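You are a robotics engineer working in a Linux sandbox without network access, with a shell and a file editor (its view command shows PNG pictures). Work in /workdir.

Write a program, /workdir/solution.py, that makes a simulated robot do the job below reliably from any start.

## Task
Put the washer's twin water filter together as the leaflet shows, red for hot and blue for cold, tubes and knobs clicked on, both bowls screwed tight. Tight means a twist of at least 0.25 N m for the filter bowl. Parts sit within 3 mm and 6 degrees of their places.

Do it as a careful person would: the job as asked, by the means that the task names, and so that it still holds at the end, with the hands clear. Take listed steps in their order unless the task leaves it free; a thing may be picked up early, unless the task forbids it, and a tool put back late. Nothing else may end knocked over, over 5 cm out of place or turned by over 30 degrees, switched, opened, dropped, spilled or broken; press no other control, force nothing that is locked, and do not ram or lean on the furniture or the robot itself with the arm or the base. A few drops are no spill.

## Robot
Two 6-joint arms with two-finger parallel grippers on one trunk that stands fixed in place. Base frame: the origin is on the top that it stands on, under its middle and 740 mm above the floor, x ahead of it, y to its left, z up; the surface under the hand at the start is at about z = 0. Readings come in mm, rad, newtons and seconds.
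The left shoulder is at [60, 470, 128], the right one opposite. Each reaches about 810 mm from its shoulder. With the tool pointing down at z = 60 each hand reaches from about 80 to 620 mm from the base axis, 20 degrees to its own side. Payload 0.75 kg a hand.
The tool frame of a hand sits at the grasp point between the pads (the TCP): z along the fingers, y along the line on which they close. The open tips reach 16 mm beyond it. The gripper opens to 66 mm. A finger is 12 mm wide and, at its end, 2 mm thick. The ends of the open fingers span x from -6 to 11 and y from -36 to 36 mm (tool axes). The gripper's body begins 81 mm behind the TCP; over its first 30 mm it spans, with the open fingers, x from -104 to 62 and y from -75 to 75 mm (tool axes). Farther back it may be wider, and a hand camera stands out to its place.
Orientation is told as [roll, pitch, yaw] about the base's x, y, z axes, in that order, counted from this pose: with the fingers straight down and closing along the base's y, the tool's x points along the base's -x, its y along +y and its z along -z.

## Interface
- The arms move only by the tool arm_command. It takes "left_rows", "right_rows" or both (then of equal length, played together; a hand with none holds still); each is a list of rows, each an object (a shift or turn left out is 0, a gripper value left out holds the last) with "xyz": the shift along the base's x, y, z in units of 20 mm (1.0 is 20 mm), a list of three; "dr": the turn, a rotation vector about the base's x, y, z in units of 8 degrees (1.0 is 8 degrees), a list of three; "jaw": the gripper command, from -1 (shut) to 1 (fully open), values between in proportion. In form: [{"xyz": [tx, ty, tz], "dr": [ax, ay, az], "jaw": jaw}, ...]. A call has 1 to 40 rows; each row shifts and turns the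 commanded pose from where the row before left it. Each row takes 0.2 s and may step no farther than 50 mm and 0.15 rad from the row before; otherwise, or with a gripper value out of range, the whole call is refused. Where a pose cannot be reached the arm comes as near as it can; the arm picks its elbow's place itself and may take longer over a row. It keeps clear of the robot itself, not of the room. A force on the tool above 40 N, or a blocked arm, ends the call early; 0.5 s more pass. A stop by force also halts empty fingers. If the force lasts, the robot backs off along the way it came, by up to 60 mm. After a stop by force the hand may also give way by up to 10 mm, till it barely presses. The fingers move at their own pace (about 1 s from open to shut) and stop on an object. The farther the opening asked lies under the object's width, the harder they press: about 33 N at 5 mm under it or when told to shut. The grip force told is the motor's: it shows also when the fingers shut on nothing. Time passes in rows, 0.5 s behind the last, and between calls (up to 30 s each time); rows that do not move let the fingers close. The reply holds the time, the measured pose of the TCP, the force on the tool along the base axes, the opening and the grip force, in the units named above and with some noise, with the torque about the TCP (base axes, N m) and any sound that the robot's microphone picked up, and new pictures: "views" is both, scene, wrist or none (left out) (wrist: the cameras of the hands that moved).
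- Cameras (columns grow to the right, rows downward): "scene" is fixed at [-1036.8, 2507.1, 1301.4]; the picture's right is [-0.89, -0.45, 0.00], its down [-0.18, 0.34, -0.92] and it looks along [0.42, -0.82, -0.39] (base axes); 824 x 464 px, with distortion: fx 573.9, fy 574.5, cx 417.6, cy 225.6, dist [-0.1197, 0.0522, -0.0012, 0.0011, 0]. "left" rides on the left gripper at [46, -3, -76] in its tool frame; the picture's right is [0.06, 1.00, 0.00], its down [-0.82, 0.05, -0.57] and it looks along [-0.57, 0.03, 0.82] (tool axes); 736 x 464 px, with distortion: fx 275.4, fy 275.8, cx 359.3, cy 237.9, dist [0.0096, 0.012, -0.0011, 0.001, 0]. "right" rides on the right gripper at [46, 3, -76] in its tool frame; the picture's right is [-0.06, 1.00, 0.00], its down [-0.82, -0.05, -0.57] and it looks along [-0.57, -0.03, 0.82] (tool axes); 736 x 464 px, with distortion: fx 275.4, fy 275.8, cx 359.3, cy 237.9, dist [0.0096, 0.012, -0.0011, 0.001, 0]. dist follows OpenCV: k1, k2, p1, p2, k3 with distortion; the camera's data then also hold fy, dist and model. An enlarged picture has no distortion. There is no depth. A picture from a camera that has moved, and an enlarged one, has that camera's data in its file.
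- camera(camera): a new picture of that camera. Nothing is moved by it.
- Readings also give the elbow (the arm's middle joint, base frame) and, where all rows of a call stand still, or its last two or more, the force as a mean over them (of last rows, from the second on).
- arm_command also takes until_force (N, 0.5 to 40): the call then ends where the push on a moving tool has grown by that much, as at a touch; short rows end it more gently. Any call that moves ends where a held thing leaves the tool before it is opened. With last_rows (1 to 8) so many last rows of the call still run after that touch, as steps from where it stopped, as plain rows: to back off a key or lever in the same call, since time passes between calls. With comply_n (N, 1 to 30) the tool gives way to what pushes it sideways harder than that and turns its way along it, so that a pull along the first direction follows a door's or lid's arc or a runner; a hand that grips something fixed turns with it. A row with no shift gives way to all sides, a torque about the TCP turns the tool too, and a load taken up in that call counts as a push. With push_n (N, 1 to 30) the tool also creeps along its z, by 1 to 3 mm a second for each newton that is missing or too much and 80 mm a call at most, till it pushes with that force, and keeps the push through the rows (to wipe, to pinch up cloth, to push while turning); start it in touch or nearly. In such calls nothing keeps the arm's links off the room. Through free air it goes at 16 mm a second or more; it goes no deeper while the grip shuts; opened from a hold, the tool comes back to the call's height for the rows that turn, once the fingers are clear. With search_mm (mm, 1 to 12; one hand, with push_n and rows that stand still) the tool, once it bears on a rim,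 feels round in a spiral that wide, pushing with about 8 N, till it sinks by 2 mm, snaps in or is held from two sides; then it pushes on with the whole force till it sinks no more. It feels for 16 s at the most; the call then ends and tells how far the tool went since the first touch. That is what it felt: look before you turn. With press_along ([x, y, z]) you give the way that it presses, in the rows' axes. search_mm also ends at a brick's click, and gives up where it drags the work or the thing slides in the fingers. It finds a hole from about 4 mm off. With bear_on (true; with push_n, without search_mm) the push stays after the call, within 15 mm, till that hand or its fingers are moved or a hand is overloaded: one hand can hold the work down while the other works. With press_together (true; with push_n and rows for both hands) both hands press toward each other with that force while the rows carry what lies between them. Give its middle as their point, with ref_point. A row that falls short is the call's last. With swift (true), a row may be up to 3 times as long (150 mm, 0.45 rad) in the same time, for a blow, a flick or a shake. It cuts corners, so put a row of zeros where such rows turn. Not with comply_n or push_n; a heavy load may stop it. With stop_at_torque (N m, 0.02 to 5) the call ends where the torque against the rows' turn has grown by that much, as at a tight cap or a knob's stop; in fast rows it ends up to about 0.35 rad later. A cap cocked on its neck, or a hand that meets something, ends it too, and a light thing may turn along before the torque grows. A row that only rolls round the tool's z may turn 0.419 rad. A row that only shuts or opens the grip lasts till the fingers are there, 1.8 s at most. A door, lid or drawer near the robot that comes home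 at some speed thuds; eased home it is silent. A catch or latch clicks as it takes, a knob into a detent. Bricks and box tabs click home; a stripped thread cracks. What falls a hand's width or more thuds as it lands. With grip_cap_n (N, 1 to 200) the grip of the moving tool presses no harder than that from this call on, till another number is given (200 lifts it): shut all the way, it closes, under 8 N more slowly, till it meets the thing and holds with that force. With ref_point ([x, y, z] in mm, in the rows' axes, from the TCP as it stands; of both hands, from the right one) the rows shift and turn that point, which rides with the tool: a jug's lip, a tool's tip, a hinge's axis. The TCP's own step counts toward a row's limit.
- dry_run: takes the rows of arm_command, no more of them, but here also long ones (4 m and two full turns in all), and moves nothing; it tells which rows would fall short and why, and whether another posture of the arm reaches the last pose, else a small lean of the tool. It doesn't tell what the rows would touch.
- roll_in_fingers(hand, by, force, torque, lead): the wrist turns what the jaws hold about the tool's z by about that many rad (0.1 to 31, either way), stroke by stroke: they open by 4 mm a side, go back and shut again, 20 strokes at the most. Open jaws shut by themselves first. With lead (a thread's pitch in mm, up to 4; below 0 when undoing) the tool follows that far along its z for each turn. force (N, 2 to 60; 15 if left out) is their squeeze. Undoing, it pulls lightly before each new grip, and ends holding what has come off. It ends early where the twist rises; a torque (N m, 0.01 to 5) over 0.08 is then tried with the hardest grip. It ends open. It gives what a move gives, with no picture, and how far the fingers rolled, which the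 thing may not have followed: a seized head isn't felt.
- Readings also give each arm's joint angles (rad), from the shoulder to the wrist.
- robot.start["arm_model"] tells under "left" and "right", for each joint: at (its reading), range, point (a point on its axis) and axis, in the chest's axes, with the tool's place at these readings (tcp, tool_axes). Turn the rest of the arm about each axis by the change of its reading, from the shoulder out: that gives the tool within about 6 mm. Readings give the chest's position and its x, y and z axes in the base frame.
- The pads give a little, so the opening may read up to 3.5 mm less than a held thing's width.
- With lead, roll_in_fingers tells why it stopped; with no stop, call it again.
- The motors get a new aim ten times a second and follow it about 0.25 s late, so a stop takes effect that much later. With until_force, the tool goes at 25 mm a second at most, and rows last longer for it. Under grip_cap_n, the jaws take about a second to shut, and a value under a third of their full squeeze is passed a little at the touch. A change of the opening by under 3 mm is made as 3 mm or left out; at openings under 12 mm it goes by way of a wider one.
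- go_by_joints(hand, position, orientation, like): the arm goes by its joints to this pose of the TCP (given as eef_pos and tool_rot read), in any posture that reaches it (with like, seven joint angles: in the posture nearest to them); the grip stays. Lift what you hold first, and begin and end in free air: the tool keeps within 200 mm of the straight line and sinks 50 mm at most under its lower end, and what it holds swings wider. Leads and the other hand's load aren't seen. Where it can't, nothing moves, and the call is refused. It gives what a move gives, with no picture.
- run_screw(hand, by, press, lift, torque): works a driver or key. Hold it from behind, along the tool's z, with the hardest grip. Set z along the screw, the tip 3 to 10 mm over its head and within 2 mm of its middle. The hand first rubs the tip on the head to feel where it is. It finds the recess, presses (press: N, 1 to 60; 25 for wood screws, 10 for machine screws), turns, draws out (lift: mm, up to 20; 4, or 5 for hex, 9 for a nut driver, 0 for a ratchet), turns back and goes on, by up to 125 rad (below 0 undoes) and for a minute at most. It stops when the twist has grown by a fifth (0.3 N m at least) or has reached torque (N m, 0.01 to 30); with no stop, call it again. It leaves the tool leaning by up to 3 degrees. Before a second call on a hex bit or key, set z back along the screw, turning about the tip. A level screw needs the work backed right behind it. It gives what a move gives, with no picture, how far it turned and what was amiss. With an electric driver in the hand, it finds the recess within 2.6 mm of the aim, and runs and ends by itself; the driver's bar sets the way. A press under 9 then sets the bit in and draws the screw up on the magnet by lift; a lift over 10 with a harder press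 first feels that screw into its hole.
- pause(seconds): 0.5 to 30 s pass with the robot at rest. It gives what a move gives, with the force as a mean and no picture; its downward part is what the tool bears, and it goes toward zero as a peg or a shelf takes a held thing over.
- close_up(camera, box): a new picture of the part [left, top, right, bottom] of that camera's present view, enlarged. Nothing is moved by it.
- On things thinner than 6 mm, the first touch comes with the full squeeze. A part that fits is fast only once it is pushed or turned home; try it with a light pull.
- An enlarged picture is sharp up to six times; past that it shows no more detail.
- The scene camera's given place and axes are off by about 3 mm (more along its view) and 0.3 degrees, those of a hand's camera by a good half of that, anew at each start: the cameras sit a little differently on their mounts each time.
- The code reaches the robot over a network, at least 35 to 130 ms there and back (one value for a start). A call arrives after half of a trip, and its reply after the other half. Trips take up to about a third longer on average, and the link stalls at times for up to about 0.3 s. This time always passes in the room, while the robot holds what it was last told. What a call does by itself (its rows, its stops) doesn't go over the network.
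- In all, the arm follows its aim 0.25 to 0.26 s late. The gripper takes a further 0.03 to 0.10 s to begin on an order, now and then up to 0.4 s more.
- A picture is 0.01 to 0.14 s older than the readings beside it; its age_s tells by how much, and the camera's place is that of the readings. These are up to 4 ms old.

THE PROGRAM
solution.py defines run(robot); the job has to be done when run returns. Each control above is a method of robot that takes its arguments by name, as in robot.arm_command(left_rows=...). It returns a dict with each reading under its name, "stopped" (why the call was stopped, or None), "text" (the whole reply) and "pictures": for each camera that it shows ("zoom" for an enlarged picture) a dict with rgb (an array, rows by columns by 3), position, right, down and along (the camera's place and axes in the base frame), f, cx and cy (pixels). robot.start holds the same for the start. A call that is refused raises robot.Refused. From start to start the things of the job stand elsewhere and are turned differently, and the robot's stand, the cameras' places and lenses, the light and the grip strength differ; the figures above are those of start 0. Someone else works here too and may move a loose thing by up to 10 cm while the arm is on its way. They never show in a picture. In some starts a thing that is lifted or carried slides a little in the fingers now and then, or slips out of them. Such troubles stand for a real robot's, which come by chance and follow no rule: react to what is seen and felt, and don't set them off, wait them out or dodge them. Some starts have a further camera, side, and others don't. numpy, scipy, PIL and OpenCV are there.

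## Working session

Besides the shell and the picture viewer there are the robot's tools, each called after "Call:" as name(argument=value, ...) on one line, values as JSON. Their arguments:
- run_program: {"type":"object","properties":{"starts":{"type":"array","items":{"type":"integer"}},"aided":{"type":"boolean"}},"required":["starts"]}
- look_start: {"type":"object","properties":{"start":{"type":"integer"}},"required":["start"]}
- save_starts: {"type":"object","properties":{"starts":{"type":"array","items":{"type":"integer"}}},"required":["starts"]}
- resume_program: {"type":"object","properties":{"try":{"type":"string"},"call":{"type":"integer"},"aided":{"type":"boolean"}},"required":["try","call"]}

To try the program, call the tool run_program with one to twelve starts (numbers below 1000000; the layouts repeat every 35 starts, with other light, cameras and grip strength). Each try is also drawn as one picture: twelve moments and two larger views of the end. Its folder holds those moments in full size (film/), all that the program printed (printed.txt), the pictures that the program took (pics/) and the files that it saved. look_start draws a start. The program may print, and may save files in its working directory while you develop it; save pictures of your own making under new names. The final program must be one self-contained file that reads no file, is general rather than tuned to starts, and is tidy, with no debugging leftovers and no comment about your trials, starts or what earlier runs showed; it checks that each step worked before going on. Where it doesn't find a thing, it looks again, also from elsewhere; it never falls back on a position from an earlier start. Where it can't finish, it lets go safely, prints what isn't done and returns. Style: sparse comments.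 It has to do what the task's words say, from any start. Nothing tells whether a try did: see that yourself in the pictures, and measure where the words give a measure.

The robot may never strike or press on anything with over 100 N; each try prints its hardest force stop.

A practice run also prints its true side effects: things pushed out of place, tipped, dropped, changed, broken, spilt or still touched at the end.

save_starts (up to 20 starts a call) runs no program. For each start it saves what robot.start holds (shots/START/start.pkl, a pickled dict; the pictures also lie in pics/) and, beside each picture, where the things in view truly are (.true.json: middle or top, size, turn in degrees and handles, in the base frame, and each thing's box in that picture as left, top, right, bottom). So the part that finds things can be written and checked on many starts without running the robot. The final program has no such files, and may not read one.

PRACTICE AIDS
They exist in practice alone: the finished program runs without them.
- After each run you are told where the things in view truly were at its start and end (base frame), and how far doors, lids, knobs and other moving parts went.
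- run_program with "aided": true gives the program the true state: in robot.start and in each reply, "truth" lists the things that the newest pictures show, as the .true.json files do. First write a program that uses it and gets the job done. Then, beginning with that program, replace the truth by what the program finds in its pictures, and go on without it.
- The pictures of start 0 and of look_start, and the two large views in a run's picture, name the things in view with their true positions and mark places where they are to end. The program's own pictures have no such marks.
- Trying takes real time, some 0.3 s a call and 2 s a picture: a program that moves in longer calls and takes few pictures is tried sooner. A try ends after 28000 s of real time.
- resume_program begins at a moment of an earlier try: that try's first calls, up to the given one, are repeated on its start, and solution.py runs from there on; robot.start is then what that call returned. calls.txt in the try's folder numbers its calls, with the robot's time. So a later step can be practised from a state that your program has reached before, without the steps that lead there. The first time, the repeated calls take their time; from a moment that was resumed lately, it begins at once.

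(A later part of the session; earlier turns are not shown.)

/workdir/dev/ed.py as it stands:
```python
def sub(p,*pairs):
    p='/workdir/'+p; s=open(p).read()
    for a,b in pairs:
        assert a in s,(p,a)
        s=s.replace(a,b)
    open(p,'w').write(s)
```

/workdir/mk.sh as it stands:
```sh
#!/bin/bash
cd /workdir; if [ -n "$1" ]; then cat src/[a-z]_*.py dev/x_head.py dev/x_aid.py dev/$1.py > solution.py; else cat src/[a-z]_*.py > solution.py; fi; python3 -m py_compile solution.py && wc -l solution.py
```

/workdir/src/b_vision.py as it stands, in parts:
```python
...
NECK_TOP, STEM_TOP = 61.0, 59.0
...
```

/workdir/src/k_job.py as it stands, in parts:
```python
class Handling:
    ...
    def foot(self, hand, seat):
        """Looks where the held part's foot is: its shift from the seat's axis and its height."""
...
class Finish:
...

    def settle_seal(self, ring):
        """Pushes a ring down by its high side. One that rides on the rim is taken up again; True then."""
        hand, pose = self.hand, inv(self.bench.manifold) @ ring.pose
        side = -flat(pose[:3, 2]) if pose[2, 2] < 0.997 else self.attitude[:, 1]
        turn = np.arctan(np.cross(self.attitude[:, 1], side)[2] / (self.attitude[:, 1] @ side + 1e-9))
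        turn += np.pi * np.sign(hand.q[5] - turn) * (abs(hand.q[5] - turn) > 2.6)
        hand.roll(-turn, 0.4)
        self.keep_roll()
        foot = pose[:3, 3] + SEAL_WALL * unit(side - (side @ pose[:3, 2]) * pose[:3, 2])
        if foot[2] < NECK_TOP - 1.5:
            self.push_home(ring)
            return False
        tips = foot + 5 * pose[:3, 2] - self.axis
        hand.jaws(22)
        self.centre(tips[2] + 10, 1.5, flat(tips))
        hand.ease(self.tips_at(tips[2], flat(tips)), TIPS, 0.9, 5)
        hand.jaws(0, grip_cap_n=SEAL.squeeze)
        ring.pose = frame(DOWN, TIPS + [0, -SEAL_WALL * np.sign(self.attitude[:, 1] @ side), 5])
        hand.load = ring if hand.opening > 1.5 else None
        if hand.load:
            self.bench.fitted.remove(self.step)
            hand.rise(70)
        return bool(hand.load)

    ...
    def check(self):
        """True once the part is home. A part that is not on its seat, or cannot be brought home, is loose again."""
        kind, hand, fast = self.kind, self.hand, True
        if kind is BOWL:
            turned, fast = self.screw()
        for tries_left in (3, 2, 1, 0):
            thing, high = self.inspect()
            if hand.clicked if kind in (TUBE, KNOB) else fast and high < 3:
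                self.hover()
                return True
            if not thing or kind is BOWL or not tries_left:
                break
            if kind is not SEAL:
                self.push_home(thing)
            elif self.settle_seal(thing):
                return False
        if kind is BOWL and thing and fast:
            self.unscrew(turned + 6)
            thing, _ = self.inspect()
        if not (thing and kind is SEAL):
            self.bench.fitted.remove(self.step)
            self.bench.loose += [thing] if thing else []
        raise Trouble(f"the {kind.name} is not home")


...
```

```bash
cd /workdir && python3 - <<'E'
import sys; sys.path.insert(0,'dev')
from ed import sub
sub('src/k_job.py',
("def settle_seal(self, ring):","def settle_seal(self, ring, first):"),
("if foot[2] < NECK_TOP - 1.5:","if foot[2] < NECK_TOP + (1 if first else -1.5):"),
("elif self.settle_seal(thing):","elif self.settle_seal(thing, tries_left == 3):"),
)
E
./mk.sh all
```

```text
1994 solution.py
```

Call:
run_program(starts=[134,128,135,111,114,124,127,105], aided=true)

```text
start 134: the program ran to its end; ended at 1336 s after 856 calls; force stops 0; side effects: none; picture: runs/030_start134/film.png
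truly, at the start (base frame, mm): filter manifold middle [316.0, 64.0, 31.0], turned 72.0 degrees; red cartridge middle [343.0, -243.0, 34.0], turned -92.0 degrees; bowl seal middle [276.0, -447.0, 5.0], turned 164.0 degrees; blue cartridge middle [120.0, 209.0, 34.0], turned 56.0 degrees; strainer tube middle [285.0, 359.0, 42.0], turned -70.0 degrees; filter bowl middle [478.0, 345.0, 28.0], turned -123.0 degrees; strainer tube middle [399.0, -387.0, 42.0], turned -60.0 degrees; filter bowl middle [53.0, -259.0, 28.0], turned 178.0 degrees; blue valve knob middle [234.0, -198.0, 11.0], turned -147.0 degrees; leaflet middle [554.0, 41.0, 133.0], turned -85.0 degrees; holder block middle [399.0, -387.0, 11.0], turned -60.0 degrees; holder block middle [285.0, 359.0, 11.0], turned -70.0 degrees
truly, at the end (base frame, mm): filter manifold middle [322.0, 96.0, 31.0], turned 73.0 degrees; bowl seal middle [339.0, 150.0, 44.0], turned 17.0 degrees; red cartridge middle [304.0, 40.0, 74.0], turned -52.0 degrees; blue cartridge middle [339.0, 152.0, 74.0], turned -22.0 degrees; strainer tube middle [339.0, 151.0, 82.0], turned 166.0 degrees; filter bowl middle [339.0, 151.0, 94.0], turned -97.0 degrees; strainer tube middle [305.0, 40.0, 82.0], turned 32.0 degrees; filter bowl middle [305.0, 40.0, 94.0], turned -138.0 degrees; blue valve knob middle [360.0, 218.0, 57.0], turned 153.0 degrees; holder block middle [285.0, 358.0, 11.0], turned -70.0 degrees; holder block middle [400.0, -387.0, 11.0], turned -60.0 degrees
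fitted 10 t1336 s s t t c high17 +push_home +search high17 +push_home !stopped in row 4 (right hand): the held thing left the tool; the comma#240 c high16 +push_home +search high16 +push_home !stopped in row 4 (right hand): the held thing left the tool; the comma#288 c high16 +push_home !stopped in row 4 (right hand): the held thing left the tool; the comma#312 c high16 +push_home +search high16 +push_home +search high16 +push_home +search high15 !the cartridge is not home#392 c high17 +push_home +search high16 +push_home +search high16 +push_home +search high16 !the cartridge is not home#478 c c b b b b k k k

start 128: the program ran to its end; ended at 684 s after 426 calls; force stops 2, the hardest at 46 N; side effects: none; picture: runs/030_start128/film.png
truly, at the start (base frame, mm): filter manifold middle [361.0, 5.0, 31.0], turned -84.0 degrees; bowl seal middle [144.0, 207.0, 5.0], turned -6.0 degrees; red cartridge middle [134.0, 27.0, 34.0], turned 180.0 degrees; bowl seal middle [234.0, -324.0, 5.0], turned -175.0 degrees; blue cartridge middle [218.0, 500.0, 34.0], turned 14.0 degrees; strainer tube middle [280.0, 363.0, 42.0], turned -80.0 degrees; filter bowl middle [500.0, 434.0, 28.0], turned -29.0 degrees; red valve knob middle [411.0, 316.0, 11.0], turned -138.0 degrees; strainer tube middle [445.0, -226.0, 42.0], turned -101.0 degrees; filter bowl middle [336.0, -317.0, 28.0], turned -79.0 degrees; leaflet middle [576.0, 138.0, 133.0], turned -86.0 degrees; holder block middle [280.0, 363.0, 11.0], turned -80.0 degrees; holder block middle [445.0, -226.0, 11.0], turned -101.0 degrees
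truly, at the end (base frame, mm): filter manifold middle [361.0, 5.0, 31.0], turned -84.0 degrees; bowl seal middle [354.0, 63.0, 45.0], turned 21.0 degrees; red cartridge middle [134.0, 27.0, 34.0], turned 180.0 degrees; bowl seal middle [368.0, -53.0, 45.0], turned -137.0 degrees; blue cartridge middle [218.0, 500.0, 34.0], turned 14.0 degrees; strainer tube middle [355.0, 62.0, 82.0], turned -112.0 degrees; filter bowl middle [500.0, 434.0, 28.0], turned -29.0 degrees; red valve knob middle [411.0, 316.0, 11.0], turned -138.0 degrees; strainer tube middle [396.0, 11.0, 36.0], turned 67.0 degrees; filter bowl middle [336.0, -317.0, 28.0], turned -79.0 degrees; holder block middle [281.0, 363.0, 11.0], turned -81.0 degrees; holder block middle [444.0, -226.0, 11.0], turned -101.0 degrees
Stopped: no tube within reach. Not done: tube (blue), cartridge (red), cartridge (blue), bowl (red), bowl (blue), knob (red), knob (blue)
fitted 3 t684 s s t +push_home +push_home +push_home !the tube is not home#184 t !the tube is not where it was#199 t !the tube is not where it was#214 t !stopped in row 3 (right hand): the force on the tool passed its limit #243 t t !the tube has slipped#278 t !stopped in row 9 (left hand): the force on the tool passed its limit a#295 t !no tube within reach#304 t !no tube within reach#317 t !no tube within reach#329 t !no tube within reach#341 t !no tube within reach#353 t !no tube within reach#365 t !no tube within reach#377 t !no tube within reach#389 t !no tube within reach#401 t !no tube within reach#413

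start 135: the program ran to its end; ended at 632 s after 393 calls; force stops 0; side effects: none; picture: runs/030_start135/film.png
truly, at the start (base frame, mm): filter manifold middle [264.0, 31.0, 31.0], turned -176.0 degrees; bowl seal middle [237.0, 255.0, 5.0], turned -169.0 degrees; red cartridge middle [368.0, -119.0, 34.0], turned -127.0 degrees; bowl seal middle [231.0, -132.0, 5.0], turned 118.0 degrees; blue cartridge middle [317.0, 207.0, 34.0], turned 84.0 degrees; strainer tube middle [367.0, 311.0, 42.0], turned -80.0 degrees; filter bowl middle [405.0, 175.0, 28.0], turned 17.0 degrees; red valve knob middle [435.0, 296.0, 11.0], turned 171.0 degrees; strainer tube middle [301.0, -242.0, 42.0], turned -86.0 degrees; filter bowl middle [302.0, -346.0, 28.0], turned 116.0 degrees; blue valve knob middle [393.0, -254.0, 11.0], turned 44.0 degrees; holder block middle [301.0, -242.0, 11.0], turned -86.0 degrees; holder block middle [367.0, 311.0, 11.0], turned -80.0 degrees; leaflet middle [620.0, 38.0, 133.0], turned -96.0 degrees
truly, at the end (base frame, mm): filter manifold middle [263.0, 31.0, 31.0], turned -176.0 degrees; bowl seal middle [321.0, 35.0, 45.0], turned 121.0 degrees; red cartridge middle [368.0, -119.0, 34.0], turned -127.0 degrees; bowl seal middle [206.0, 28.0, 45.0], turned 13.0 degrees; blue cartridge middle [317.0, 207.0, 34.0], turned 84.0 degrees; strainer tube middle [321.0, 35.0, 82.0], turned -173.0 degrees; filter bowl middle [405.0, 175.0, 28.0], turned 17.0 degrees; red valve knob middle [435.0, 296.0, 11.0], turned 171.0 degrees; strainer tube middle [219.0, 7.0, 86.0], turned -172.0 degrees; filter bowl middle [302.0, -346.0, 28.0], turned 116.0 degrees; blue valve knob middle [393.0, -254.0, 11.0], turned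 44.0 degrees; holder block middle [366.0, 311.0, 11.0], turned -80.0 degrees; holder block middle [300.0, -242.0, 11.0], turned -86.0 degrees
Stopped: the tube is not where it was. Not done: tube (blue), cartridge (red), cartridge (blue), bowl (red), bowl (blue), knob (red), knob (blue)
fitted 3 t632 s high13 +settle_seal +push_home s t t +push_home +push_home high99 !the tube is not home#225 t !the tube is not where it was#243 t !the tube is not where it was#260 t !the tube is not where it was#277 t !the tube is not where it was#294 t !the tube is not where it was#311 t !the tube is not where it was#328 t !the tube is not where it was#345 t !the tube is not where it was#362 t !the tube is not where it was#379

start 111: the program ran to its end; ended at 1045 s after 703 calls; force stops 0; side effects: none; picture: runs/030_start111/film.png
truly, at the start (base frame, mm): filter manifold middle [283.0, -42.0, 31.0], turned 75.0 degrees; bowl seal middle [287.0, 189.0, 5.0], turned -132.0 degrees; red cartridge middle [431.0, -400.0, 34.0], turned 107.0 degrees; bowl seal middle [388.0, -283.0, 5.0], turned -31.0 degrees; blue cartridge middle [180.0, 344.0, 34.0], turned -144.0 degrees; strainer tube middle [405.0, 190.0, 42.0], turned -112.0 degrees; filter bowl middle [439.0, -92.0, 28.0], turned -165.0 degrees; red valve knob middle [478.0, 243.0, 11.0], turned -80.0 degrees; strainer tube middle [345.0, -403.0, 42.0], turned -60.0 degrees; filter bowl middle [278.0, -300.0, 28.0], turned 82.0 degrees; blue valve knob middle [306.0, -534.0, 11.0], turned 89.0 degrees; holder block middle [345.0, -403.0, 11.0], turned -60.0 degrees; holder block middle [405.0, 190.0, 11.0], turned -112.0 degrees
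truly, at the end (base frame, mm): filter manifold middle [282.0, -41.0, 31.0], turned 76.0 degrees; bowl seal middle [296.0, 15.0, 44.0], turned 141.0 degrees; red cartridge middle [268.0, -98.0, 74.0], turned -102.0 degrees; bowl seal middle [267.0, -98.0, 44.0], turned 41.0 degrees; blue cartridge middle [297.0, 14.0, 74.0], turned 81.0 degrees; strainer tube middle [297.0, 15.0, 82.0], turned 138.0 degrees; filter bowl middle [297.0, 15.0, 94.0], turned 159.0 degrees; red valve knob middle [251.0, -165.0, 57.0], turned 145.0 degrees; strainer tube middle [268.0, -98.0, 82.0], turned 41.0 degrees; filter bowl middle [268.0, -98.0, 94.0], turned -150.0 degrees; blue valve knob middle [314.0, 83.0, 57.0], turned -174.0 degrees; holder block middle [345.0, -403.0, 11.0], turned -60.0 degrees; holder block middle [405.0, 192.0, 11.0], turned -112.0 degrees
fitted 10 t1045 s high13 +settle_seal +push_home s high15 +settle_seal +push_home t t c high17 +push_home +search high15 +push_home +search high14 +push_home +search high14 !the cartridge is not home#307 c c b b b b k k k k

start 114: the program ran to its end; ended at 755 s after 473 calls; force stops 1, the hardest at 47 N; side effects: wf core blue is still touched; picture: runs/030_start114/film.png
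truly, at the start (base frame, mm): filter manifold middle [324.0, 87.0, 31.0], turned -90.0 degrees; bowl seal middle [137.0, 38.0, 5.0], turned -116.0 degrees; red cartridge middle [103.0, -81.0, 34.0], turned -175.0 degrees; bowl seal middle [500.0, -277.0, 5.0], turned 35.0 degrees; blue cartridge middle [366.0, 344.0, 34.0], turned -128.0 degrees; strainer tube middle [490.0, 358.0, 42.0], turned -81.0 degrees; filter bowl middle [286.0, 509.0, 28.0], turned -11.0 degrees; red valve knob middle [160.0, 367.0, 11.0], turned 21.0 degrees; strainer tube middle [314.0, -322.0, 42.0], turned -71.0 degrees; filter bowl middle [356.0, -203.0, 28.0], turned -69.0 degrees; blue valve knob middle [173.0, -284.0, 11.0], turned 47.0 degrees; holder block middle [490.0, 358.0, 11.0], turned -81.0 degrees; leaflet middle [639.0, 113.0, 133.0], turned -92.0 degrees; holder block middle [314.0, -322.0, 11.0], turned -71.0 degrees
truly, at the end (base frame, mm): filter manifold middle [337.0, 93.0, 31.0], turned -94.0 degrees; bowl seal middle [342.0, 151.0, 45.0], turned -105.0 degrees; red cartridge middle [103.0, -81.0, 34.0], turned -175.0 degrees; bowl seal middle [333.0, 36.0, 45.0], turned -23.0 degrees; blue cartridge middle [366.0, 344.0, 34.0], turned -128.0 degrees; strainer tube middle [372.0, 158.0, 82.0], turned 160.0 degrees; filter bowl middle [286.0, 509.0, 28.0], turned -11.0 degrees; red valve knob middle [160.0, 367.0, 11.0], turned 21.0 degrees; strainer tube middle [312.0, 138.0, 251.0], turned 109.0 degrees; filter bowl middle [356.0, -203.0, 28.0], turned -69.0 degrees; blue valve knob middle [173.0, -284.0, 11.0], turned 47.0 degrees; holder block middle [315.0, -321.0, 11.0], turned -71.0 degrees; leaflet middle [639.0, 113.0, 133.0], turned -92.0 degrees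; holder block middle [490.0, 358.0, 11.0], turned -81.0 degrees
Stopped: no room for the tube. Not done: tube (red), tube (blue), cartridge (red), cartridge (blue), bowl (red), bowl (blue), knob (red), knob (blue)
fitted 2 t755 s s high9 +settle_seal +push_home t +push_home !stopped in row 5 (left hand): the force on the tool passed its limit a#190 t high99 !the tube is not home#207 t t !stopped in row 2 (left hand): the arm was blocked; the commanded pose #306 t !the manifold is not where it was#340 t !stopped in row 2 (left hand): the arm was blocked; the commanded pose #368 t !the tube has slipped#399 t !no room for the tube#411 t !no room for the tube#422 t !no room for the tube#433 !no room for the tube#443 !no room for the tube#453 !no room for the tube#463

start 124: the program ran to its end; ended at 594 s after 350 calls; force stops 0; side effects: none; picture: runs/030_start124/film.png
truly, at the start (base frame, mm): filter manifold middle [267.0, -60.0, 31.0], turned -95.0 degrees; bowl seal middle [491.0, 179.0, 5.0], turned -40.0 degrees; red cartridge middle [417.0, -372.0, 34.0], turned 91.0 degrees; bowl seal middle [206.0, -296.0, 5.0], turned -63.0 degrees; blue cartridge middle [390.0, 120.0, 34.0], turned 145.0 degrees; strainer tube middle [285.0, 179.0, 42.0], turned -108.0 degrees; filter bowl middle [187.0, 350.0, 28.0], turned 54.0 degrees; red valve knob middle [389.0, 356.0, 11.0], turned 144.0 degrees; strainer tube middle [345.0, -374.0, 42.0], turned -57.0 degrees; filter bowl middle [389.0, -270.0, 28.0], turned 3.0 degrees; blue valve knob middle [388.0, -148.0, 11.0], turned -110.0 degrees; holder block middle [285.0, 179.0, 11.0], turned -108.0 degrees; holder block middle [345.0, -374.0, 11.0], turned -57.0 degrees; leaflet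 middle [634.0, -134.0, 133.0], turned -87.0 degrees
truly, at the end (base frame, mm): filter manifold middle [264.0, -57.0, 31.0], turned -94.0 degrees; bowl seal middle [269.0, 1.0, 45.0], turned -51.0 degrees; red cartridge middle [417.0, -372.0, 34.0], turned 91.0 degrees; bowl seal middle [259.0, -115.0, 45.0], turned -77.0 degrees; blue cartridge middle [390.0, 120.0, 34.0], turned 145.0 degrees; strainer tube middle [327.0, 18.0, 31.0], turned -63.0 degrees; filter bowl middle [187.0, 350.0, 28.0], turned 54.0 degrees; red valve knob middle [389.0, 356.0, 11.0], turned 144.0 degrees; strainer tube middle [268.0, 1.0, 82.0], turned -121.0 degrees; filter bowl middle [389.0, -270.0, 28.0], turned 3.0 degrees; blue valve knob middle [388.0, -148.0, 11.0], turned -110.0 degrees; holder block middle [346.0, -374.0, 11.0], turned -57.0 degrees; holder block middle [284.0, 180.0, 11.0], turned -108.0 degrees
Stopped: no tube within reach. Not done: tube (blue), cartridge (red), cartridge (blue), bowl (red), bowl (blue), knob (red), knob (blue)
fitted 3 t594 s s t +push_home high99 !the tube is not home#160 t !the tube is not where it was#177 t t !no tube within reach#227 t !no tube within reach#241 t !no tube within reach#253 t !no tube within reach#265 t !no tube within reach#277 t !no tube within reach#289 t !no tube within reach#301 t !no tube within reach#313 t !no tube within reach#325 t !no tube within reach#337

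start 127: the program ran to its end; ended at 664 s after 398 calls; force stops 0; side effects: none; picture: runs/030_start127/film.png
truly, at the start (base frame, mm): filter manifold middle [223.0, 165.0, 31.0], turned 3.0 degrees; bowl seal middle [161.0, 351.0, 5.0], turned -176.0 degrees; red cartridge middle [423.0, -440.0, 34.0], turned -20.0 degrees; bowl seal middle [51.0, -299.0, 5.0], turned 4.0 degrees; blue cartridge middle [515.0, 149.0, 34.0], turned 174.0 degrees; strainer tube middle [348.0, 311.0, 42.0], turned -64.0 degrees; filter bowl middle [404.0, -113.0, 28.0], turned -105.0 degrees; red valve knob middle [464.0, 329.0, 11.0], turned 147.0 degrees; strainer tube middle [482.0, -328.0, 42.0], turned -77.0 degrees; filter bowl middle [299.0, -330.0, 28.0], turned 175.0 degrees; blue valve knob middle [239.0, -433.0, 11.0], turned -53.0 degrees; holder block middle [348.0, 311.0, 11.0], turned -64.0 degrees; holder block middle [482.0, -328.0, 11.0], turned -77.0 degrees; leaflet middle [650.0, -109.0, 133.0], turned -86.0 degrees
truly, at the end (base frame, mm): filter manifold middle [223.0, 165.0, 31.0], turned 3.0 degrees; bowl seal middle [281.0, 170.0, 45.0], turned -35.0 degrees; red cartridge middle [423.0, -440.0, 34.0], turned -20.0 degrees; bowl seal middle [165.0, 163.0, 45.0], turned 40.0 degrees; blue cartridge middle [515.0, 149.0, 34.0], turned 174.0 degrees; strainer tube middle [294.0, 197.0, 82.0], turned 143.0 degrees; filter bowl middle [404.0, -113.0, 28.0], turned -105.0 degrees; red valve knob middle [464.0, 329.0, 11.0], turned 147.0 degrees; strainer tube middle [165.0, 162.0, 82.0], turned 111.0 degrees; filter bowl middle [299.0, -330.0, 28.0], turned 175.0 degrees; blue valve knob middle [239.0, -433.0, 11.0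], turned -53.0 degrees; holder block middle [348.0, 310.0, 11.0], turned -64.0 degrees; holder block middle [481.0, -328.0, 11.0], turned -77.0 degrees
Stopped: no tube within reach. Not done: tube (blue), cartridge (red), cartridge (blue), bowl (red), bowl (blue), knob (red), knob (blue)
fitted 3 t664 s s s t t t +push_home high99 !the tube is not home#240 t !no tube within reach#288 t !no tube within reach#301 t !no tube within reach#313 t !no tube within reach#325 t !no tube within reach#337 t !no tube within reach#349 t !no tube within reach#361 t !no tube within reach#373 t !no tube within reach#385

start 105: the program ran to its end; ended at 639 s after 382 calls; force stops 0; side effects: none; picture: runs/030_start105/film.png
truly, at the start (base frame, mm): filter manifold middle [274.0, 28.0, 31.0], turned -91.0 degrees; bowl seal middle [191.0, 464.0, 5.0], turned 85.0 degrees; red cartridge middle [371.0, -301.0, 34.0], turned -92.0 degrees; bowl seal middle [401.0, -18.0, 5.0], turned 168.0 degrees; blue cartridge middle [337.0, 324.0, 34.0], turned -54.0 degrees; strainer tube middle [302.0, 412.0, 42.0], turned -87.0 degrees; filter bowl middle [412.0, 160.0, 28.0], turned -103.0 degrees; red valve knob middle [154.0, 302.0, 11.0], turned 74.0 degrees; strainer tube middle [273.0, -198.0, 42.0], turned -65.0 degrees; filter bowl middle [435.0, -103.0, 28.0], turned -87.0 degrees; blue valve knob middle [104.0, 53.0, 11.0], turned 6.0 degrees; holder block middle [273.0, -198.0, 11.0], turned -65.0 degrees; holder block middle [302.0, 412.0, 11.0], turned -87.0 degrees; leaflet middle [604.0, -14.0, 133.0], turned -88.0 degrees
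truly, at the end (base frame, mm): filter manifold middle [272.0, 28.0, 31.0], turned -90.0 degrees; bowl seal middle [273.0, 86.0, 45.0], turned -3.0 degrees; red cartridge middle [371.0, -301.0, 34.0], turned -92.0 degrees; bowl seal middle [272.0, -31.0, 45.0], turned 80.0 degrees; blue cartridge middle [337.0, 324.0, 34.0], turned -54.0 degrees; strainer tube middle [123.0, 52.0, 8.0], turned 32.0 degrees; filter bowl middle [412.0, 160.0, 28.0], turned -103.0 degrees; red valve knob middle [154.0, 302.0, 11.0], turned 74.0 degrees; strainer tube middle [272.0, 86.0, 82.0], turned 168.0 degrees; filter bowl middle [435.0, -103.0, 28.0], turned -87.0 degrees; blue valve knob middle [96.0, 48.0, 11.0], turned 13.0 degrees; holder block middle [304.0, 412.0, 11.0], turned -87.0 degrees; holder block middle [273.0, -199.0, 11.0], turned -64.0 degrees
Stopped: no tube within reach. Not done: tube (blue), cartridge (red), cartridge (blue), bowl (red), bowl (blue), knob (red), knob (blue)
fitted 3 t639 s !stopped in row 5 (left hand): the held thing left the tool; the comman#49 s high15 +settle_seal +push_home s t +push_home high99 !the tube is not home#212 t t !no tube within reach#260 t !no tube within reach#273 t !no tube within reach#285 t !no tube within reach#297 t !no tube within reach#309 t !no tube within reach#321 t !no tube within reach#333 t !no tube within reach#345 t !no tube within reach#357 t !no tube within reach#369
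```

```bash
cd /workdir && for s in 128 135 124 105; do echo ---- $s; awk '/== tube/{f=1} f' runs/030_start$s/trace.txt | grep -v -E "steer|update" | cut -c1-190 | sed "s/'head pan, tilt: [^']*'//" | head -42; done; diff <(sed -n '/def put_clicking/,/def put_cartridge/p' src/k_job.py) <(sed -n '/def put_clicking/,/def put_cartridge/p' backup/src_024/k_job.py)
```

```text
---- 128
== tube red #117 t180
PICK #117 tube left [280. 365.  42.] tilt 0 grip 0
 sight #120 tube 0.97/100 [281.8  363.32  42.64] T[280 363  42]/0
 sight #122 tube 0.95/99 [281.44 363.44  41.91] T[280 363  42]/0
 load #127 0.99/86 [-0.11  0.08 15.2 ] [-0.01 -0.01 -1.  ] w 14.4
  foot #129 [  0.3   -3.93 141.65] l 1.00 m 0.87/292 chi 2 [-53.7   0.3 183.6] R[-54.3  -0.3 184. ]/1
  foot #131 [ 0.77  4.85 60.11] l 0.98 m 0.89/204 chi 1 [-62.1   1.4 102.1] R[-62.3   0.5 102. ]/1
  foot #138 [ 0.04  0.29 59.09] l 0.97 m 0.85/201 chi 2 [-58.6   0.4 101.1] R[-58.3   0.1 101. ]/1
  press 4 z99.2 #140 t214 F [0.3, -0.8, 2.7] Tz -0.04 w 14.4 33.4 
  foot #141 [-0.14  0.07 43.01] l 0.96 m 0.88/186 chi 1 [-57.3   0.5  85. ] R[-57.3  -0.   84. ]/1
  press 15 z97.4 #142 t217 F [0.7, -0.2, 16.6] Tz -0.03 w 14.4 33.2 
  press 24 z90.4 #143 t219 F [-1.7, 2.9, 20.8] Tz -0.03 w 14.4 33.4 
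 inspect #149 tube 0.92/114 high 1.0 R[-57.4  -1.   83. ]/0
 push_home #149
  press 30 z104.1 #154 t238 F [2.3, -2.8, 17.4] Tz -0.02 w 14.4 32.5 
 inspect #159 tube 0.93/114 high 1.1 R[-57.3  -0.   83. ]/0
 push_home #159
  press 30 z104.8 #170 t258 F [-0.7, 0.4, 20.0] Tz 0.01 w 14.4 32.7 
 inspect #175 tube 0.94/114 high 1.2 R[-57.4  -1.   83. ]/0
 push_home #175
  press 30 z104.7 #179 t273 F [0.5, -0.3, 16.0] Tz 0.02 w 14.4 32.8 
 inspect #184 tube 0.97/108 high 1.2 R[-57.4  -1.   83. ]/0
!! check #184 the tube is not home
RECOVER #184
== tube red #197 t299
PICK #197 tube left [358.  64.  84.] tilt 0 grip 0
 sight #199 tube 0.33/72 [357.69  63.94  83.72] T[354  62  83]/0
!! pick #199 the tube is not where it was
RECOVER #199
== tube red #212 t323
PICK #212 tube left [347.  51.  84.] tilt 0 grip 0
 sight #214 tube 0.26/72 [346.76  51.03  83.7 ] T[354  62  83]/0
!! pick #214 the tube is not where it was
RECOVER #214
== tube red #227 t347
PICK #227 tube right [ 449. -226.   40.] tilt 0 grip 15
 sight #230 tube 0.82/102 [ 449.13 -224.19   40.87] T[ 445 -226   42]/0
 sight #232 tube 0.82/101 [ 450.21 -224.12   41.61] T[ 445 -226   42]/0
 load #237 1.00/96 [ 4.93 -0.07 15.27] [-0.28  0.01 -0.96] w 14.4
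  foot #239 [-21.05 -33.1  146.23] l 1.00 m 0.94/315 chi 2 [-27.6 -24.4 188.2] R[-25.7 -24.4 188. ]/1
  foot #241 [-8.78 -6.95 81.4 ] l 0.99 m 0.88/247 chi 2 [-56.3  -5.7 123. ] R[-56.   -6.2 122. ]/8
!! follow #243 stopped in row 3 (right hand): the force on the tool passed its limit at 46 N (the readings are from after the stop); the commanded pose is now the measured one
---- 135
== tube red #136 t200
PICK #136 tube left [368. 311.  42.] tilt 0 grip 0
 sight #139 tube 0.87/104 [366.82 311.99  42.26] T[367 311  42]/0
 sight #141 tube 0.94/99 [367.03 311.83  41.89] T[367 311  42]/0
 load #146 0.97/87 [ 0.44  0.12 15.68] [-0.01 -0.01 -1.  ] w 14.4
  foot #148 [  0.99  -2.78 146.06] l 0.96 m 0.82/459 chi 1 [-59.8   3.  188. ] R[-60.    2.2 188. ]/2
  foot #150 [ 0.76  3.67 61.75] l 0.91 m 0.87/325 chi 2 [-59.1  -3.1 103.8] R[-59.4  -3.9 104. ]/1
  foot #155 [ 0.19 -0.31 57.8 ] l 0.90 m 0.87/323 chi 2 [-58.3   0.2  99.8] R[-58.2  -0.9 101. ]/1
  press 4 z98.7 #157 t232 F [0.4, -0.8, 2.7] Tz 0.0 w 14.4 32.7 
  foot #158 [ 0.54 -1.18 40.22] l 0.75 m 0.86/291 chi 1 [-58.1   0.8  82.2] R[-58.1   0.1  83. ]/1
  press 15 z97.9 #159 t235 F [-0.1, -0.2, 17.2] Tz -0.02 w 14.4 33.3 
  SOUND #160 ['heard: snap']
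  press 24 z90.1 #160 t237 F [-5.5, 6.8, 21.5] Tz -0.01 w 14.4 33.3 ['heard: snap']
 inspect #166 tube 0.84/108 high 0.4 R[-58.1   0.1  82. ]/0
== tube blue #169 t250
PICK #169 tube right [ 302. -244.   42.] tilt 0 grip 0
 sight #172 tube 0.98/99 [ 303.33 -242.87   43.2 ] T[ 301 -242   42]/0
 sight #174 tube 0.98/99 [ 303.46 -242.21   42.82] T[ 301 -242   42]/0
 load #179 1.00/82 [ 0.13 -0.05 15.72] [-0.01  0.01 -1.  ] w 14.4
  foot #181 [ -0.54   4.41 141.66] l 1.00 m 0.89/328 chi 3 [ 58.5  -5.8 183.6] R[ 58.6  -7.1 184. ]/2
  foot #183 [ 2.   -3.5  65.24] l 1.00 m 0.87/228 chi 2 [ 56.5   3.6 107.2] R[ 56.4   3.1 108. ]/1
  foot #185 [ 0.34  0.03 59.48] l 1.00 m 0.89/224 chi 1 [ 57.5   0.1 101.5] R[ 58.1  -1.1 102. ]/0
  press 4 z98.4 #187 t280 F [1.3, 3.3, 11.7] Tz 0.01 w 14.4 32.5 
  foot #188 [-0.14  0.58 40.74] l 0.97 m 0.88/213 chi 0 [58.2 -0.2 82.7] R[59.1 -1.1 83. ]/1
  press 15 z98.8 #189 t283 F [0.5, 1.7, 15.8] Tz 0.01 w 14.4 32.9 
  press 24 z91.1 #190 t286 F [-1.6, -3.9, 21.9] Tz 0.02 w 14.4 32.6 
 inspect #196 tube 0.97/108 high 1.2 R[57.2  1.  83. ]/0
 push_home #196
  press 30 z100.0 #201 t307 F [-1.6, -1.9, 21.4] Tz 0.02 w 14.4 32.5 
 inspect #206 tube 0.95/114 high 1.1 R[58.2  0.9 83. ]/0
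 push_home #206
  press 30 z102.7 #220 t330 F [-0.3, 0.4, 19.4] Tz -0.01 w 14.4 32.2 
 inspect #225 tube 0.20/108 high inf R[45.6 20.9 86. ]/34
!! check #225 the tube is not home
RECOVER #225
== tube blue #239 t360
PICK #239 tube left [-95. 240.   8.] tilt 90 grip 60
 sight #241 tube 0.50/105 [-95.62 249.17   7.92] T[219   7  86]/34
 sight #243 tube 0.17/120 [-95.62 249.17   7.92] T[219   7  86]/34
!! pick #243 the tube is not where it was
RECOVER #243
== tube blue #256 t394
---- 124
== tube red #117 t180
PICK #117 tube left [284. 176.  42.] tilt 0 grip 0
 sight #120 tube 0.99/103 [282.56 176.09  41.42] T[285 179  42]/0
 sight #122 tube 1.00/100 [282.84 176.19  41.49] T[285 179  42]/0
 load #127 0.99/88 [ 0.62  0.05 16.8 ] [-0.01 -0.01 -1.  ] w 14.4
  foot #129 [ -1.43  -6.59 144.99] l 0.99 m 0.84/419 chi 1 [-50.9  -0.9 187. ] R[-51.1  -1.5 187. ]/0
  foot #131 [ 3.18  4.96 67.  ] l 0.99 m 0.89/305 chi 1 [-63.1   2.7 109. ] R[-63.5   2.5 109. ]/1
  foot #133 [ 0.67  0.08 59.55] l 0.97 m 0.89/281 chi 2 [-58.4   0.6 101.6] R[-59.2  -0.2 102. ]/1
  press 4 z98.9 #135 t209 F [-2.5, 5.3, 6.5] Tz 0.01 w 14.4 33.0 []
  foot #136 [ 0.61 -0.29 40.83] l 0.96 m 0.93/243 chi 1 [-57.9   0.3  82.8] R[-59.2  -0.2  83. ]/1
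  press 15 z98.4 #137 t212 F [1.7, -4.6, 16.4] Tz 0.05 w 14.4 33.1 []
  press 24 z90.7 #138 t214 F [-0.3, -0.6, 21.2] Tz 0.02 w 14.4 33.2 []
 inspect #144 tube 0.86/102 high 0.4 R[-58.2  -0.1  83. ]/0
 push_home #144
  press 30 z102.2 #155 t240 F [0.0, -2.9, 17.0] Tz -0.01 w 14.4 33.0 []
 inspect #160 tube 0.10/108 high inf R[-79.1  55.3  32. ]/132
!! check #160 the tube is not home
RECOVER #160
== tube red #174 t270
PICK #174 tube left [293.  22.  42.] tilt 0 grip 0
 sight #177 tube 0.12/103 [293.35  21.73  41.91] T[327  18  32]/132
!! pick #177 the tube is not where it was
RECOVER #177
== tube red #190 t304
PICK #190 tube right [ 349. -377.   41.] tilt 0 grip 0
 sight #193 tube 0.99/102 [ 346.37 -375.52   40.15] T[ 345 -374   42]/0
 sight #195 tube 0.97/101 [ 347.1  -375.16   40.28] T[ 345 -374   42]/0
 sight #197 tube 0.98/101 [ 346.89 -374.97   40.18] T[ 345 -374   42]/0
 load #202 0.99/85 [ 1.91 -0.06 17.02] [-0.01 -0.01 -1.  ] w 14.4
  foot #204 [ -0.91   1.74 143.69] l 0.99 m 0.81/412 chi 0 [-61.1  -1.2 185.7] R[-61.1  -1.3 187. ]/3
  foot #206 [ 1.83 -3.81 64.98] l 0.98 m 0.84/296 chi 4 [-54.5   2.2 107. ] R[-54.4   2.3 108. ]/1
  foot #213 [ 0.03 -0.61 59.32] l 0.98 m 0.86/281 chi 1 [-57.7   0.3 101.3] R[-58.2  -0.1 102. ]/1
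  press 4 z99.0 #215 t347 F [3.7, 5.9, 6.4] Tz -0.01 w 14.4 33.2 []
  foot #216 [ 0.45  0.44 40.34] l 0.95 m 0.91/245 chi 1 [-57.8   0.   82.3] R[-58.2  -0.1  83. ]/1
  press 15 z99.1 #217 t350 F [0.6, -0.6, 16.5] Tz -0.01 w 14.4 33.2 []
  SOUND #218 ['heard: snap']
  press 24 z90.9 #218 t353 F [-3.3, -8.7, 21.7] Tz 0.03 w 14.4 33.3 [, 'heard: snap']
 inspect #224 tube 0.87/120 high 0.4 R[-58.1  -0.1  82. ]/0
== tube blue #227 t369
!! attempt #227 no tube within reach
RECOVER #227
== tube blue #241 t394
---- 105
== tube red #168 t263
PICK #168 tube left [303. 409.  42.] tilt 0 grip 0
 sight #171 tube 1.00/102 [305.56 410.93  42.03] T[302 412  42]/0
 sight #173 tube 0.99/101 [305.81 411.53  42.23] T[302 412  42]/0
 load #178 1.00/83 [ 1.74  0.05 16.3 ] [ 0.   -0.01 -1.  ] w 14.4
  foot #180 [  0.48  -2.06 145.76] l 1.00 m 0.85/388 chi 2 [-55.7   0.5 187.8] R[-56.   0. 188.]/0
  foot #182 [-1.7   2.18 64.07] l 0.99 m 0.88/246 chi 1 [-60.1  -1.3 106.1] R[-60.  -2. 106.]/0
  foot #187 [-0.64 -0.5  57.6 ] l 0.98 m 0.87/240 chi 1 [-58.2  -0.4  99.6] R[-58.  -1. 100.]/1
  press 4 z103.1 #189 t295 F [0.2, 0.0, 2.7] Tz 0.0 w 14.4 28.0 []
  foot #190 [-0.41 -0.24 45.93] l 0.99 m 0.81/226 chi 1 [-55.3   1.8  87.8] R[-55.   2.  87.]/5
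  press 15 z99.4 #191 t298 F [-1.6, 5.0, 14.6] Tz 0.03 w 14.4 27.3 []
  press 24 z91.6 #192 t300 F [-0.9, 3.8, 21.2] Tz 0.0 w 14.4 27.9 []
 inspect #198 tube 0.95/108 high 0.9 R[-58.   0.  83.]/0
 push_home #198
  press 30 z115.7 #207 t325 F [1.9, -1.8, 22.9] Tz 0.03 w 14.4 27.6 []
 inspect #212 tube 0.14/120 high inf R[ -23. -150.    8.]/90
!! check #212 the tube is not home
RECOVER #212
== tube red #225 t352
PICK #225 tube right [ 279. -200.   41.] tilt 0 grip 15
 sight #228 tube 0.98/96 [ 278.47 -198.9    41.12] T[ 273 -198   42]/0
 sight #230 tube 0.97/96 [ 279.04 -198.68   41.63] T[ 273 -198   42]/0
 load #235 0.76/68 [-0.63 -0.2  17.07] [ 0.26  0.01 -0.97] w 14.4
  foot #237 [-14.11 -36.82 142.2 ] l 0.69 m 0.85/353 chi 2 [-23.3 -13.6 184.1] R[-23. -14. 187.]/3
  foot #239 [-1.67 -2.81 66.05] l 0.62 m 0.84/311 chi 6 [-55.3  -1.8 108. ] R[-55.  -2. 110.]/1
  foot #246 [ 0.62 -0.44 58.7 ] l 0.61 m 0.82/307 chi 3 [-57.7   0.7 100.7] R[-57.   1. 103.]/1
  press 4 z97.5 #248 t394 F [3.9, 9.0, 4.7] Tz 0.04 w 14.4 28.0 []
  foot #249 [-0.4   1.28 38.72] l 0.60 m 0.77/277 chi 1 [-58.4  -0.7  80.7] R[-58.   0.  83.]/1
  press 15 z95.9 #250 t397 F [0.8, 1.6, 14.4] Tz 0.03 w 14.4 28.2 []
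  SOUND #251 ['heard: snap']
  press 24 z89.3 #251 t399 F [-2.0, -3.0, 21.8] Tz 0.02 w 14.4 28.1 [, 'heard: snap']
 inspect #257 tube 0.62/78 high 0.1 R[-58.   0.  82.]/0
== tube blue #260 t416
!! attempt #260 no tube within reach
RECOVER #260
== tube blue #273 t440
!! attempt #273 no tube within reach
RECOVER #273
== tube blue #285 t461
!! attempt #285 no tube within reach
RECOVER #285
== tube blue #297 t483
```

```bash
cd /workdir && for f in runs/0{1[5-9],2[0-4],30}_*/trace.txt; do awk -v f=$(echo $f|cut -d/ -f2) '/^==/{k=$2} /press/ && (k=="tube"||k=="knob"){ s=s " |" substr(k,1,1) $2 " " $3 " " $9 ($0~/snap|click/?"*":"") } END{if(s)print f, s}' $f; done | tr -d ']' | cut -c1-420
```

```text
023_start36  |t12 z95.7 11.2 |t20 z93.8 19.6 |t30 z77.2 33.2 |t12 z99.0 1.1* |k12 z73.5 6.9 |k20 z71.5 22.1* |k12 z72.6 7.5 |k20 z71.6 22.1*
023_start37  |t12 z98.0 -1.9* |t12 z93.5 9.5 |t20 z91.7 21.4* |k12 z74.0 0.1* |k12 z77.7 4.9 |k20 z76.7 21.8 |k30 z61.6 22.7*
023_start39  |t12 z94.6 9.7 |t20 z93.4 20.4 |t30 z77.6 35.5 |t12 z98.0 1.8*
023_start40  |t12 z97.5 5.0* |t12 z97.2 2.2* |k12 z74.8 11.3 |k20 z73.2 21.5* |k12 z70.7 10.1 |k20 z71.6 22.3*
024_start100  |t4 z98.2 13.2 |t15 z98.9 16.2 |t24 z94.7 23.1* |t4 z99.8 11.9 |t15 z97.1 16.5* |k4 z70.8 7.9 |k4 z71.3 9.4 |k15 z69.3 16.7* |k4 z70.1 7.7 |k15 z69.6 17.0*
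024_start76  |t4 z97.7 12.2 |t15 z97.0 14.9* |t4 z98.4 7.6 |t15 z99.1 16.2 |t24 z91.3 21.4* |k3 z24.0 6.5 |k4 z72.0 9.2 |k15 z70.5 15.2* |k3 z23.6 7.4 |k4 z71.2 10.6 |k15 z70.9 15.1*
024_start99  |t4 z98.9 5.4 |t15 z97.6 17.4 |t24 z89.9 21.8* |t4 z99.3 12.2 |t15 z99.7 16.3 |t24 z91.0 21.0* |k4 z72.4 5.3 |k15 z72.5 16.9 |k24 z70.0 22.9* |k3 z29.2 9.4 |k4 z70.7 7.1 |k15 z69.5 15.8 |k24 z67.1 24.6*
030_start105  |t4 z103.1 2.7 |t15 z99.4 14.6 |t24 z91.6 21.2 |t30 z115.7 22.9 |t4 z97.5 4.7 |t15 z95.9 14.4 |t24 z89.3 21.8*
030_start111  |t4 z98.9 10.9 |t15 z99.1 16.7 |t24 z89.9 21.7* |t4 z98.1 12.7 |t15 z97.4 15.7 |t24 z89.0 21.6* |k3 z25.5 7.8 |k4 z70.9 8.5 |k15 z69.1 17.1* |k3 z22.7 12.8 |k4 z71.3 8.2 |k15 z71.9 16.5 |k24 z70.2 25.3*
030_start114  |t4 z97.6 6.9 |t15 z96.5 17.2 |t24 z91.6 22.9 |t30 z102.1 21.9 |t3 z59.2 5.3
030_start124  |t4 z98.9 6.5 |t15 z98.4 16.4 |t24 z90.7 21.2 |t30 z102.2 17.0 |t4 z99.0 6.4 |t15 z99.1 16.5 |t24 z90.9 21.7*
030_start127  |t3 z58.1 4.4 |t4 z100.9 10.9 |t15 z98.7 16.1* |t4 z97.6 7.1 |t15 z97.3 16.6 |t24 z90.9 21.9 |t30 z100.1 21.1
030_start128  |t4 z99.2 2.7 |t15 z97.4 16.6 |t24 z90.4 20.8 |t30 z104.1 17.4 |t30 z104.8 20.0 |t30 z104.7 16.0 |t3 z58.1 8.5
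030_start134  |t4 z99.1 5.3 |t15 z97.3 14.1 |t24 z90.5 21.2* |t4 z99.6 10.6 |t15 z99.3 15.9 |t24 z94.7 22.8* |k4 z71.3 4.2 |k15 z70.4 15.5 |k24 z67.6 23.8* |k3 z24.8 5.1 |k4 z71.7 8.9 |k15 z70.3 15.9 |k24 z69.2 25.8*
030_start135  |t4 z98.7 2.7 |t15 z97.9 17.2 |t24 z90.1 21.5* |t4 z98.4 11.7 |t15 z98.8 15.8 |t24 z91.1 21.9 |t30 z100.0 21.4 |t30 z102.7 19.4awk: fatal: cannot open file `runs/01[5-9]_*/trace.txt' for reading: No such file or directory
```

```bash
cd /workdir && for s in 134 111; do echo ---- $s; awk '/== cartridge/{f=1} /== bowl/{f=0} f' runs/030_start$s/trace.txt | grep -v -E "steer|update|sight" | cut -c1-190 | sed "s/'head pan, tilt: [^']*'//" | (head -24; echo ...; tail -32); done
```

```text
---- 134
== cartridge red #184 t295
PICK #184 red cartridge right [ 343. -244.   34.] tilt 1 grip 15
 load #194 0.60/120 [ 7.51  0.17 29.86] [-0.28 -0.01 -0.96] w 37.0
  foot #196 [  1.49   1.76 150.34] l 0.63 m 0.78/278 chi 1 [-55.5  -1.3 184.3] R[-55.   -2.1 184. ]/2
  foot #198 [  0.96  -1.35 134.93] l 0.63 m 0.77/261 chi 1 [-58.7  -1.3 168.9] R[-58.2  -2.1 169. ]/2
  foot #201 [  0.4    0.08 126.78] l 0.63 m 0.75/256 chi 2 [-57.9  -0.2 160.8] R[-56.3  -1.5 161. ]/1
  press 4 z161.2 #203 t329 F [0.6, 1.4, 1.9] Tz 0.05 w 37.0 12.6 
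  foot #204 [-0.02 -0.4  94.84] l 0.60 m 0.70/230 chi 2 [-58.3  -0.1 128.8] R[-57.6  -0.8 129. ]/1
  foot #210 [ 0.01 -1.56 64.44] l 0.43 m 0.70/223 chi 1 [-59.   -0.6  98.4] R[-57.6  -0.8  99. ]/1
  foot #216 [-0.09 -0.55 64.75] l 0.52 m 0.69/222 chi 0 [-58.   -0.2  98.7] R[-57.6  -0.8  99. ]/1
  press 4 z122.1 #218 t346 F [1.8, 3.4, 3.6] Tz 0.11 w 36.5 15.8 
  foot #219 [ 0.57  2.33 57.94] l 0.59 m 0.75/216 chi 1 [-56.5   0.3  91.9] R[-56.6  -0.5  92. ]/1
 inspect #225 cartridge 0.90/116 high 16.7 R[-56.6  -0.5  92. ]/1
 push_home #225
  press 8 z144.4 #232 t365 F [0.1, 0.1, 11.8] Tz 0.05 w 25.9 0.2 
 inspect #237 cartridge 0.88/113 high 16.6 R[-56.6  -0.5  92. ]/1
 push_home #237
!! follow #240 stopped in row 4 (right hand): the held thing left the tool; the commanded pose is now the measured one
RECOVER #240
== cartridge red #253 t401
 inspect #261 cartridge 0.92/114 high 16.5 R[-57.6  -0.8  92. ]/0
 push_home #261
  press 8 z145.0 #280 t436 F [2.7, 2.9, 9.9] Tz 0.03 w 25.4 0.0 
 inspect #285 cartridge 0.93/112 high 16.1 R[-57.6  -0.8  92. ]/1
...
---- 111
== cartridge red #236 t339
PICK #236 red cartridge right [ 434. -400.   34.] tilt 1 grip 0
 load #247 0.72/116 [ 1.49  0.09 30.35] [-0.01 -0.   -1.  ] w 36.6
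  foot #249 [  2.06   0.21 157.83] l 0.62 m 0.76/296 chi 1 [-56.9  -2.8 191.8] R[-55.8  -3.6 192. ]/2
  foot #251 [  2.62  -1.2  133.95] l 0.60 m 0.79/276 chi 0 [-58.7  -2.6 167.9] R[-58.   -3.1 169. ]/1
  foot #254 [ -0.81  -0.21 126.92] l 0.60 m 0.77/274 chi 1 [-58.6   0.7 160.9] R[-57.7   0.  161. ]/0
  press 4 z169.7 #256 t372 F [1.1, 1.5, 2.8] Tz 0.02 w 36.6 15.7 
  foot #257 [ -1.13  -0.66 104.83] l 0.55 m 0.77/261 chi 0 [-59.1   0.9 138.8] R[-58.9   0.8 139. ]/0
  foot #266 [-0.28 -0.8  65.41] l 0.54 m 0.77/249 chi 0 [-58.    0.2  99.4] R[-56.8   0.3 100. ]/1
  press 4 z122.1 #268 t385 F [1.9, 3.1, 7.6] Tz -0.01 w 36.3 14.5 
  foot #269 [-0.1   1.67 57.92] l 0.51 m 0.77/244 chi 0 [-57.    0.6  91.9] R[-56.8   0.3  92. ]/0
 inspect #275 cartridge 0.88/120 high 16.9 R[-56.8   0.3  92. ]/0
 push_home #275
  press 8 z142.0 #280 t401 F [0.7, -0.5, 10.1] Tz 0.06 w 26.0 0.3 
 inspect #285 cartridge 0.85/115 high 15.3 R[-56.8   0.3  91. ]/1
 push_home #285
  press 8 z140.8 #291 t416 F [0.3, -0.3, 12.7] Tz 0.02 w 26.0 0.1 
 inspect #296 cartridge 0.78/111 high 14.2 R[-56.8   0.3  90. ]/0
 push_home #296
  press 8 z139.8 #302 t432 F [-0.4, -1.4, 13.3] Tz 0.02 w 26.4 0.9 
 inspect #307 cartridge 0.74/103 high 13.8 R[-56.8   0.3  89. ]/1
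!! check #307 the cartridge is not home
RECOVER #307
== cartridge red #320 t456
...
```

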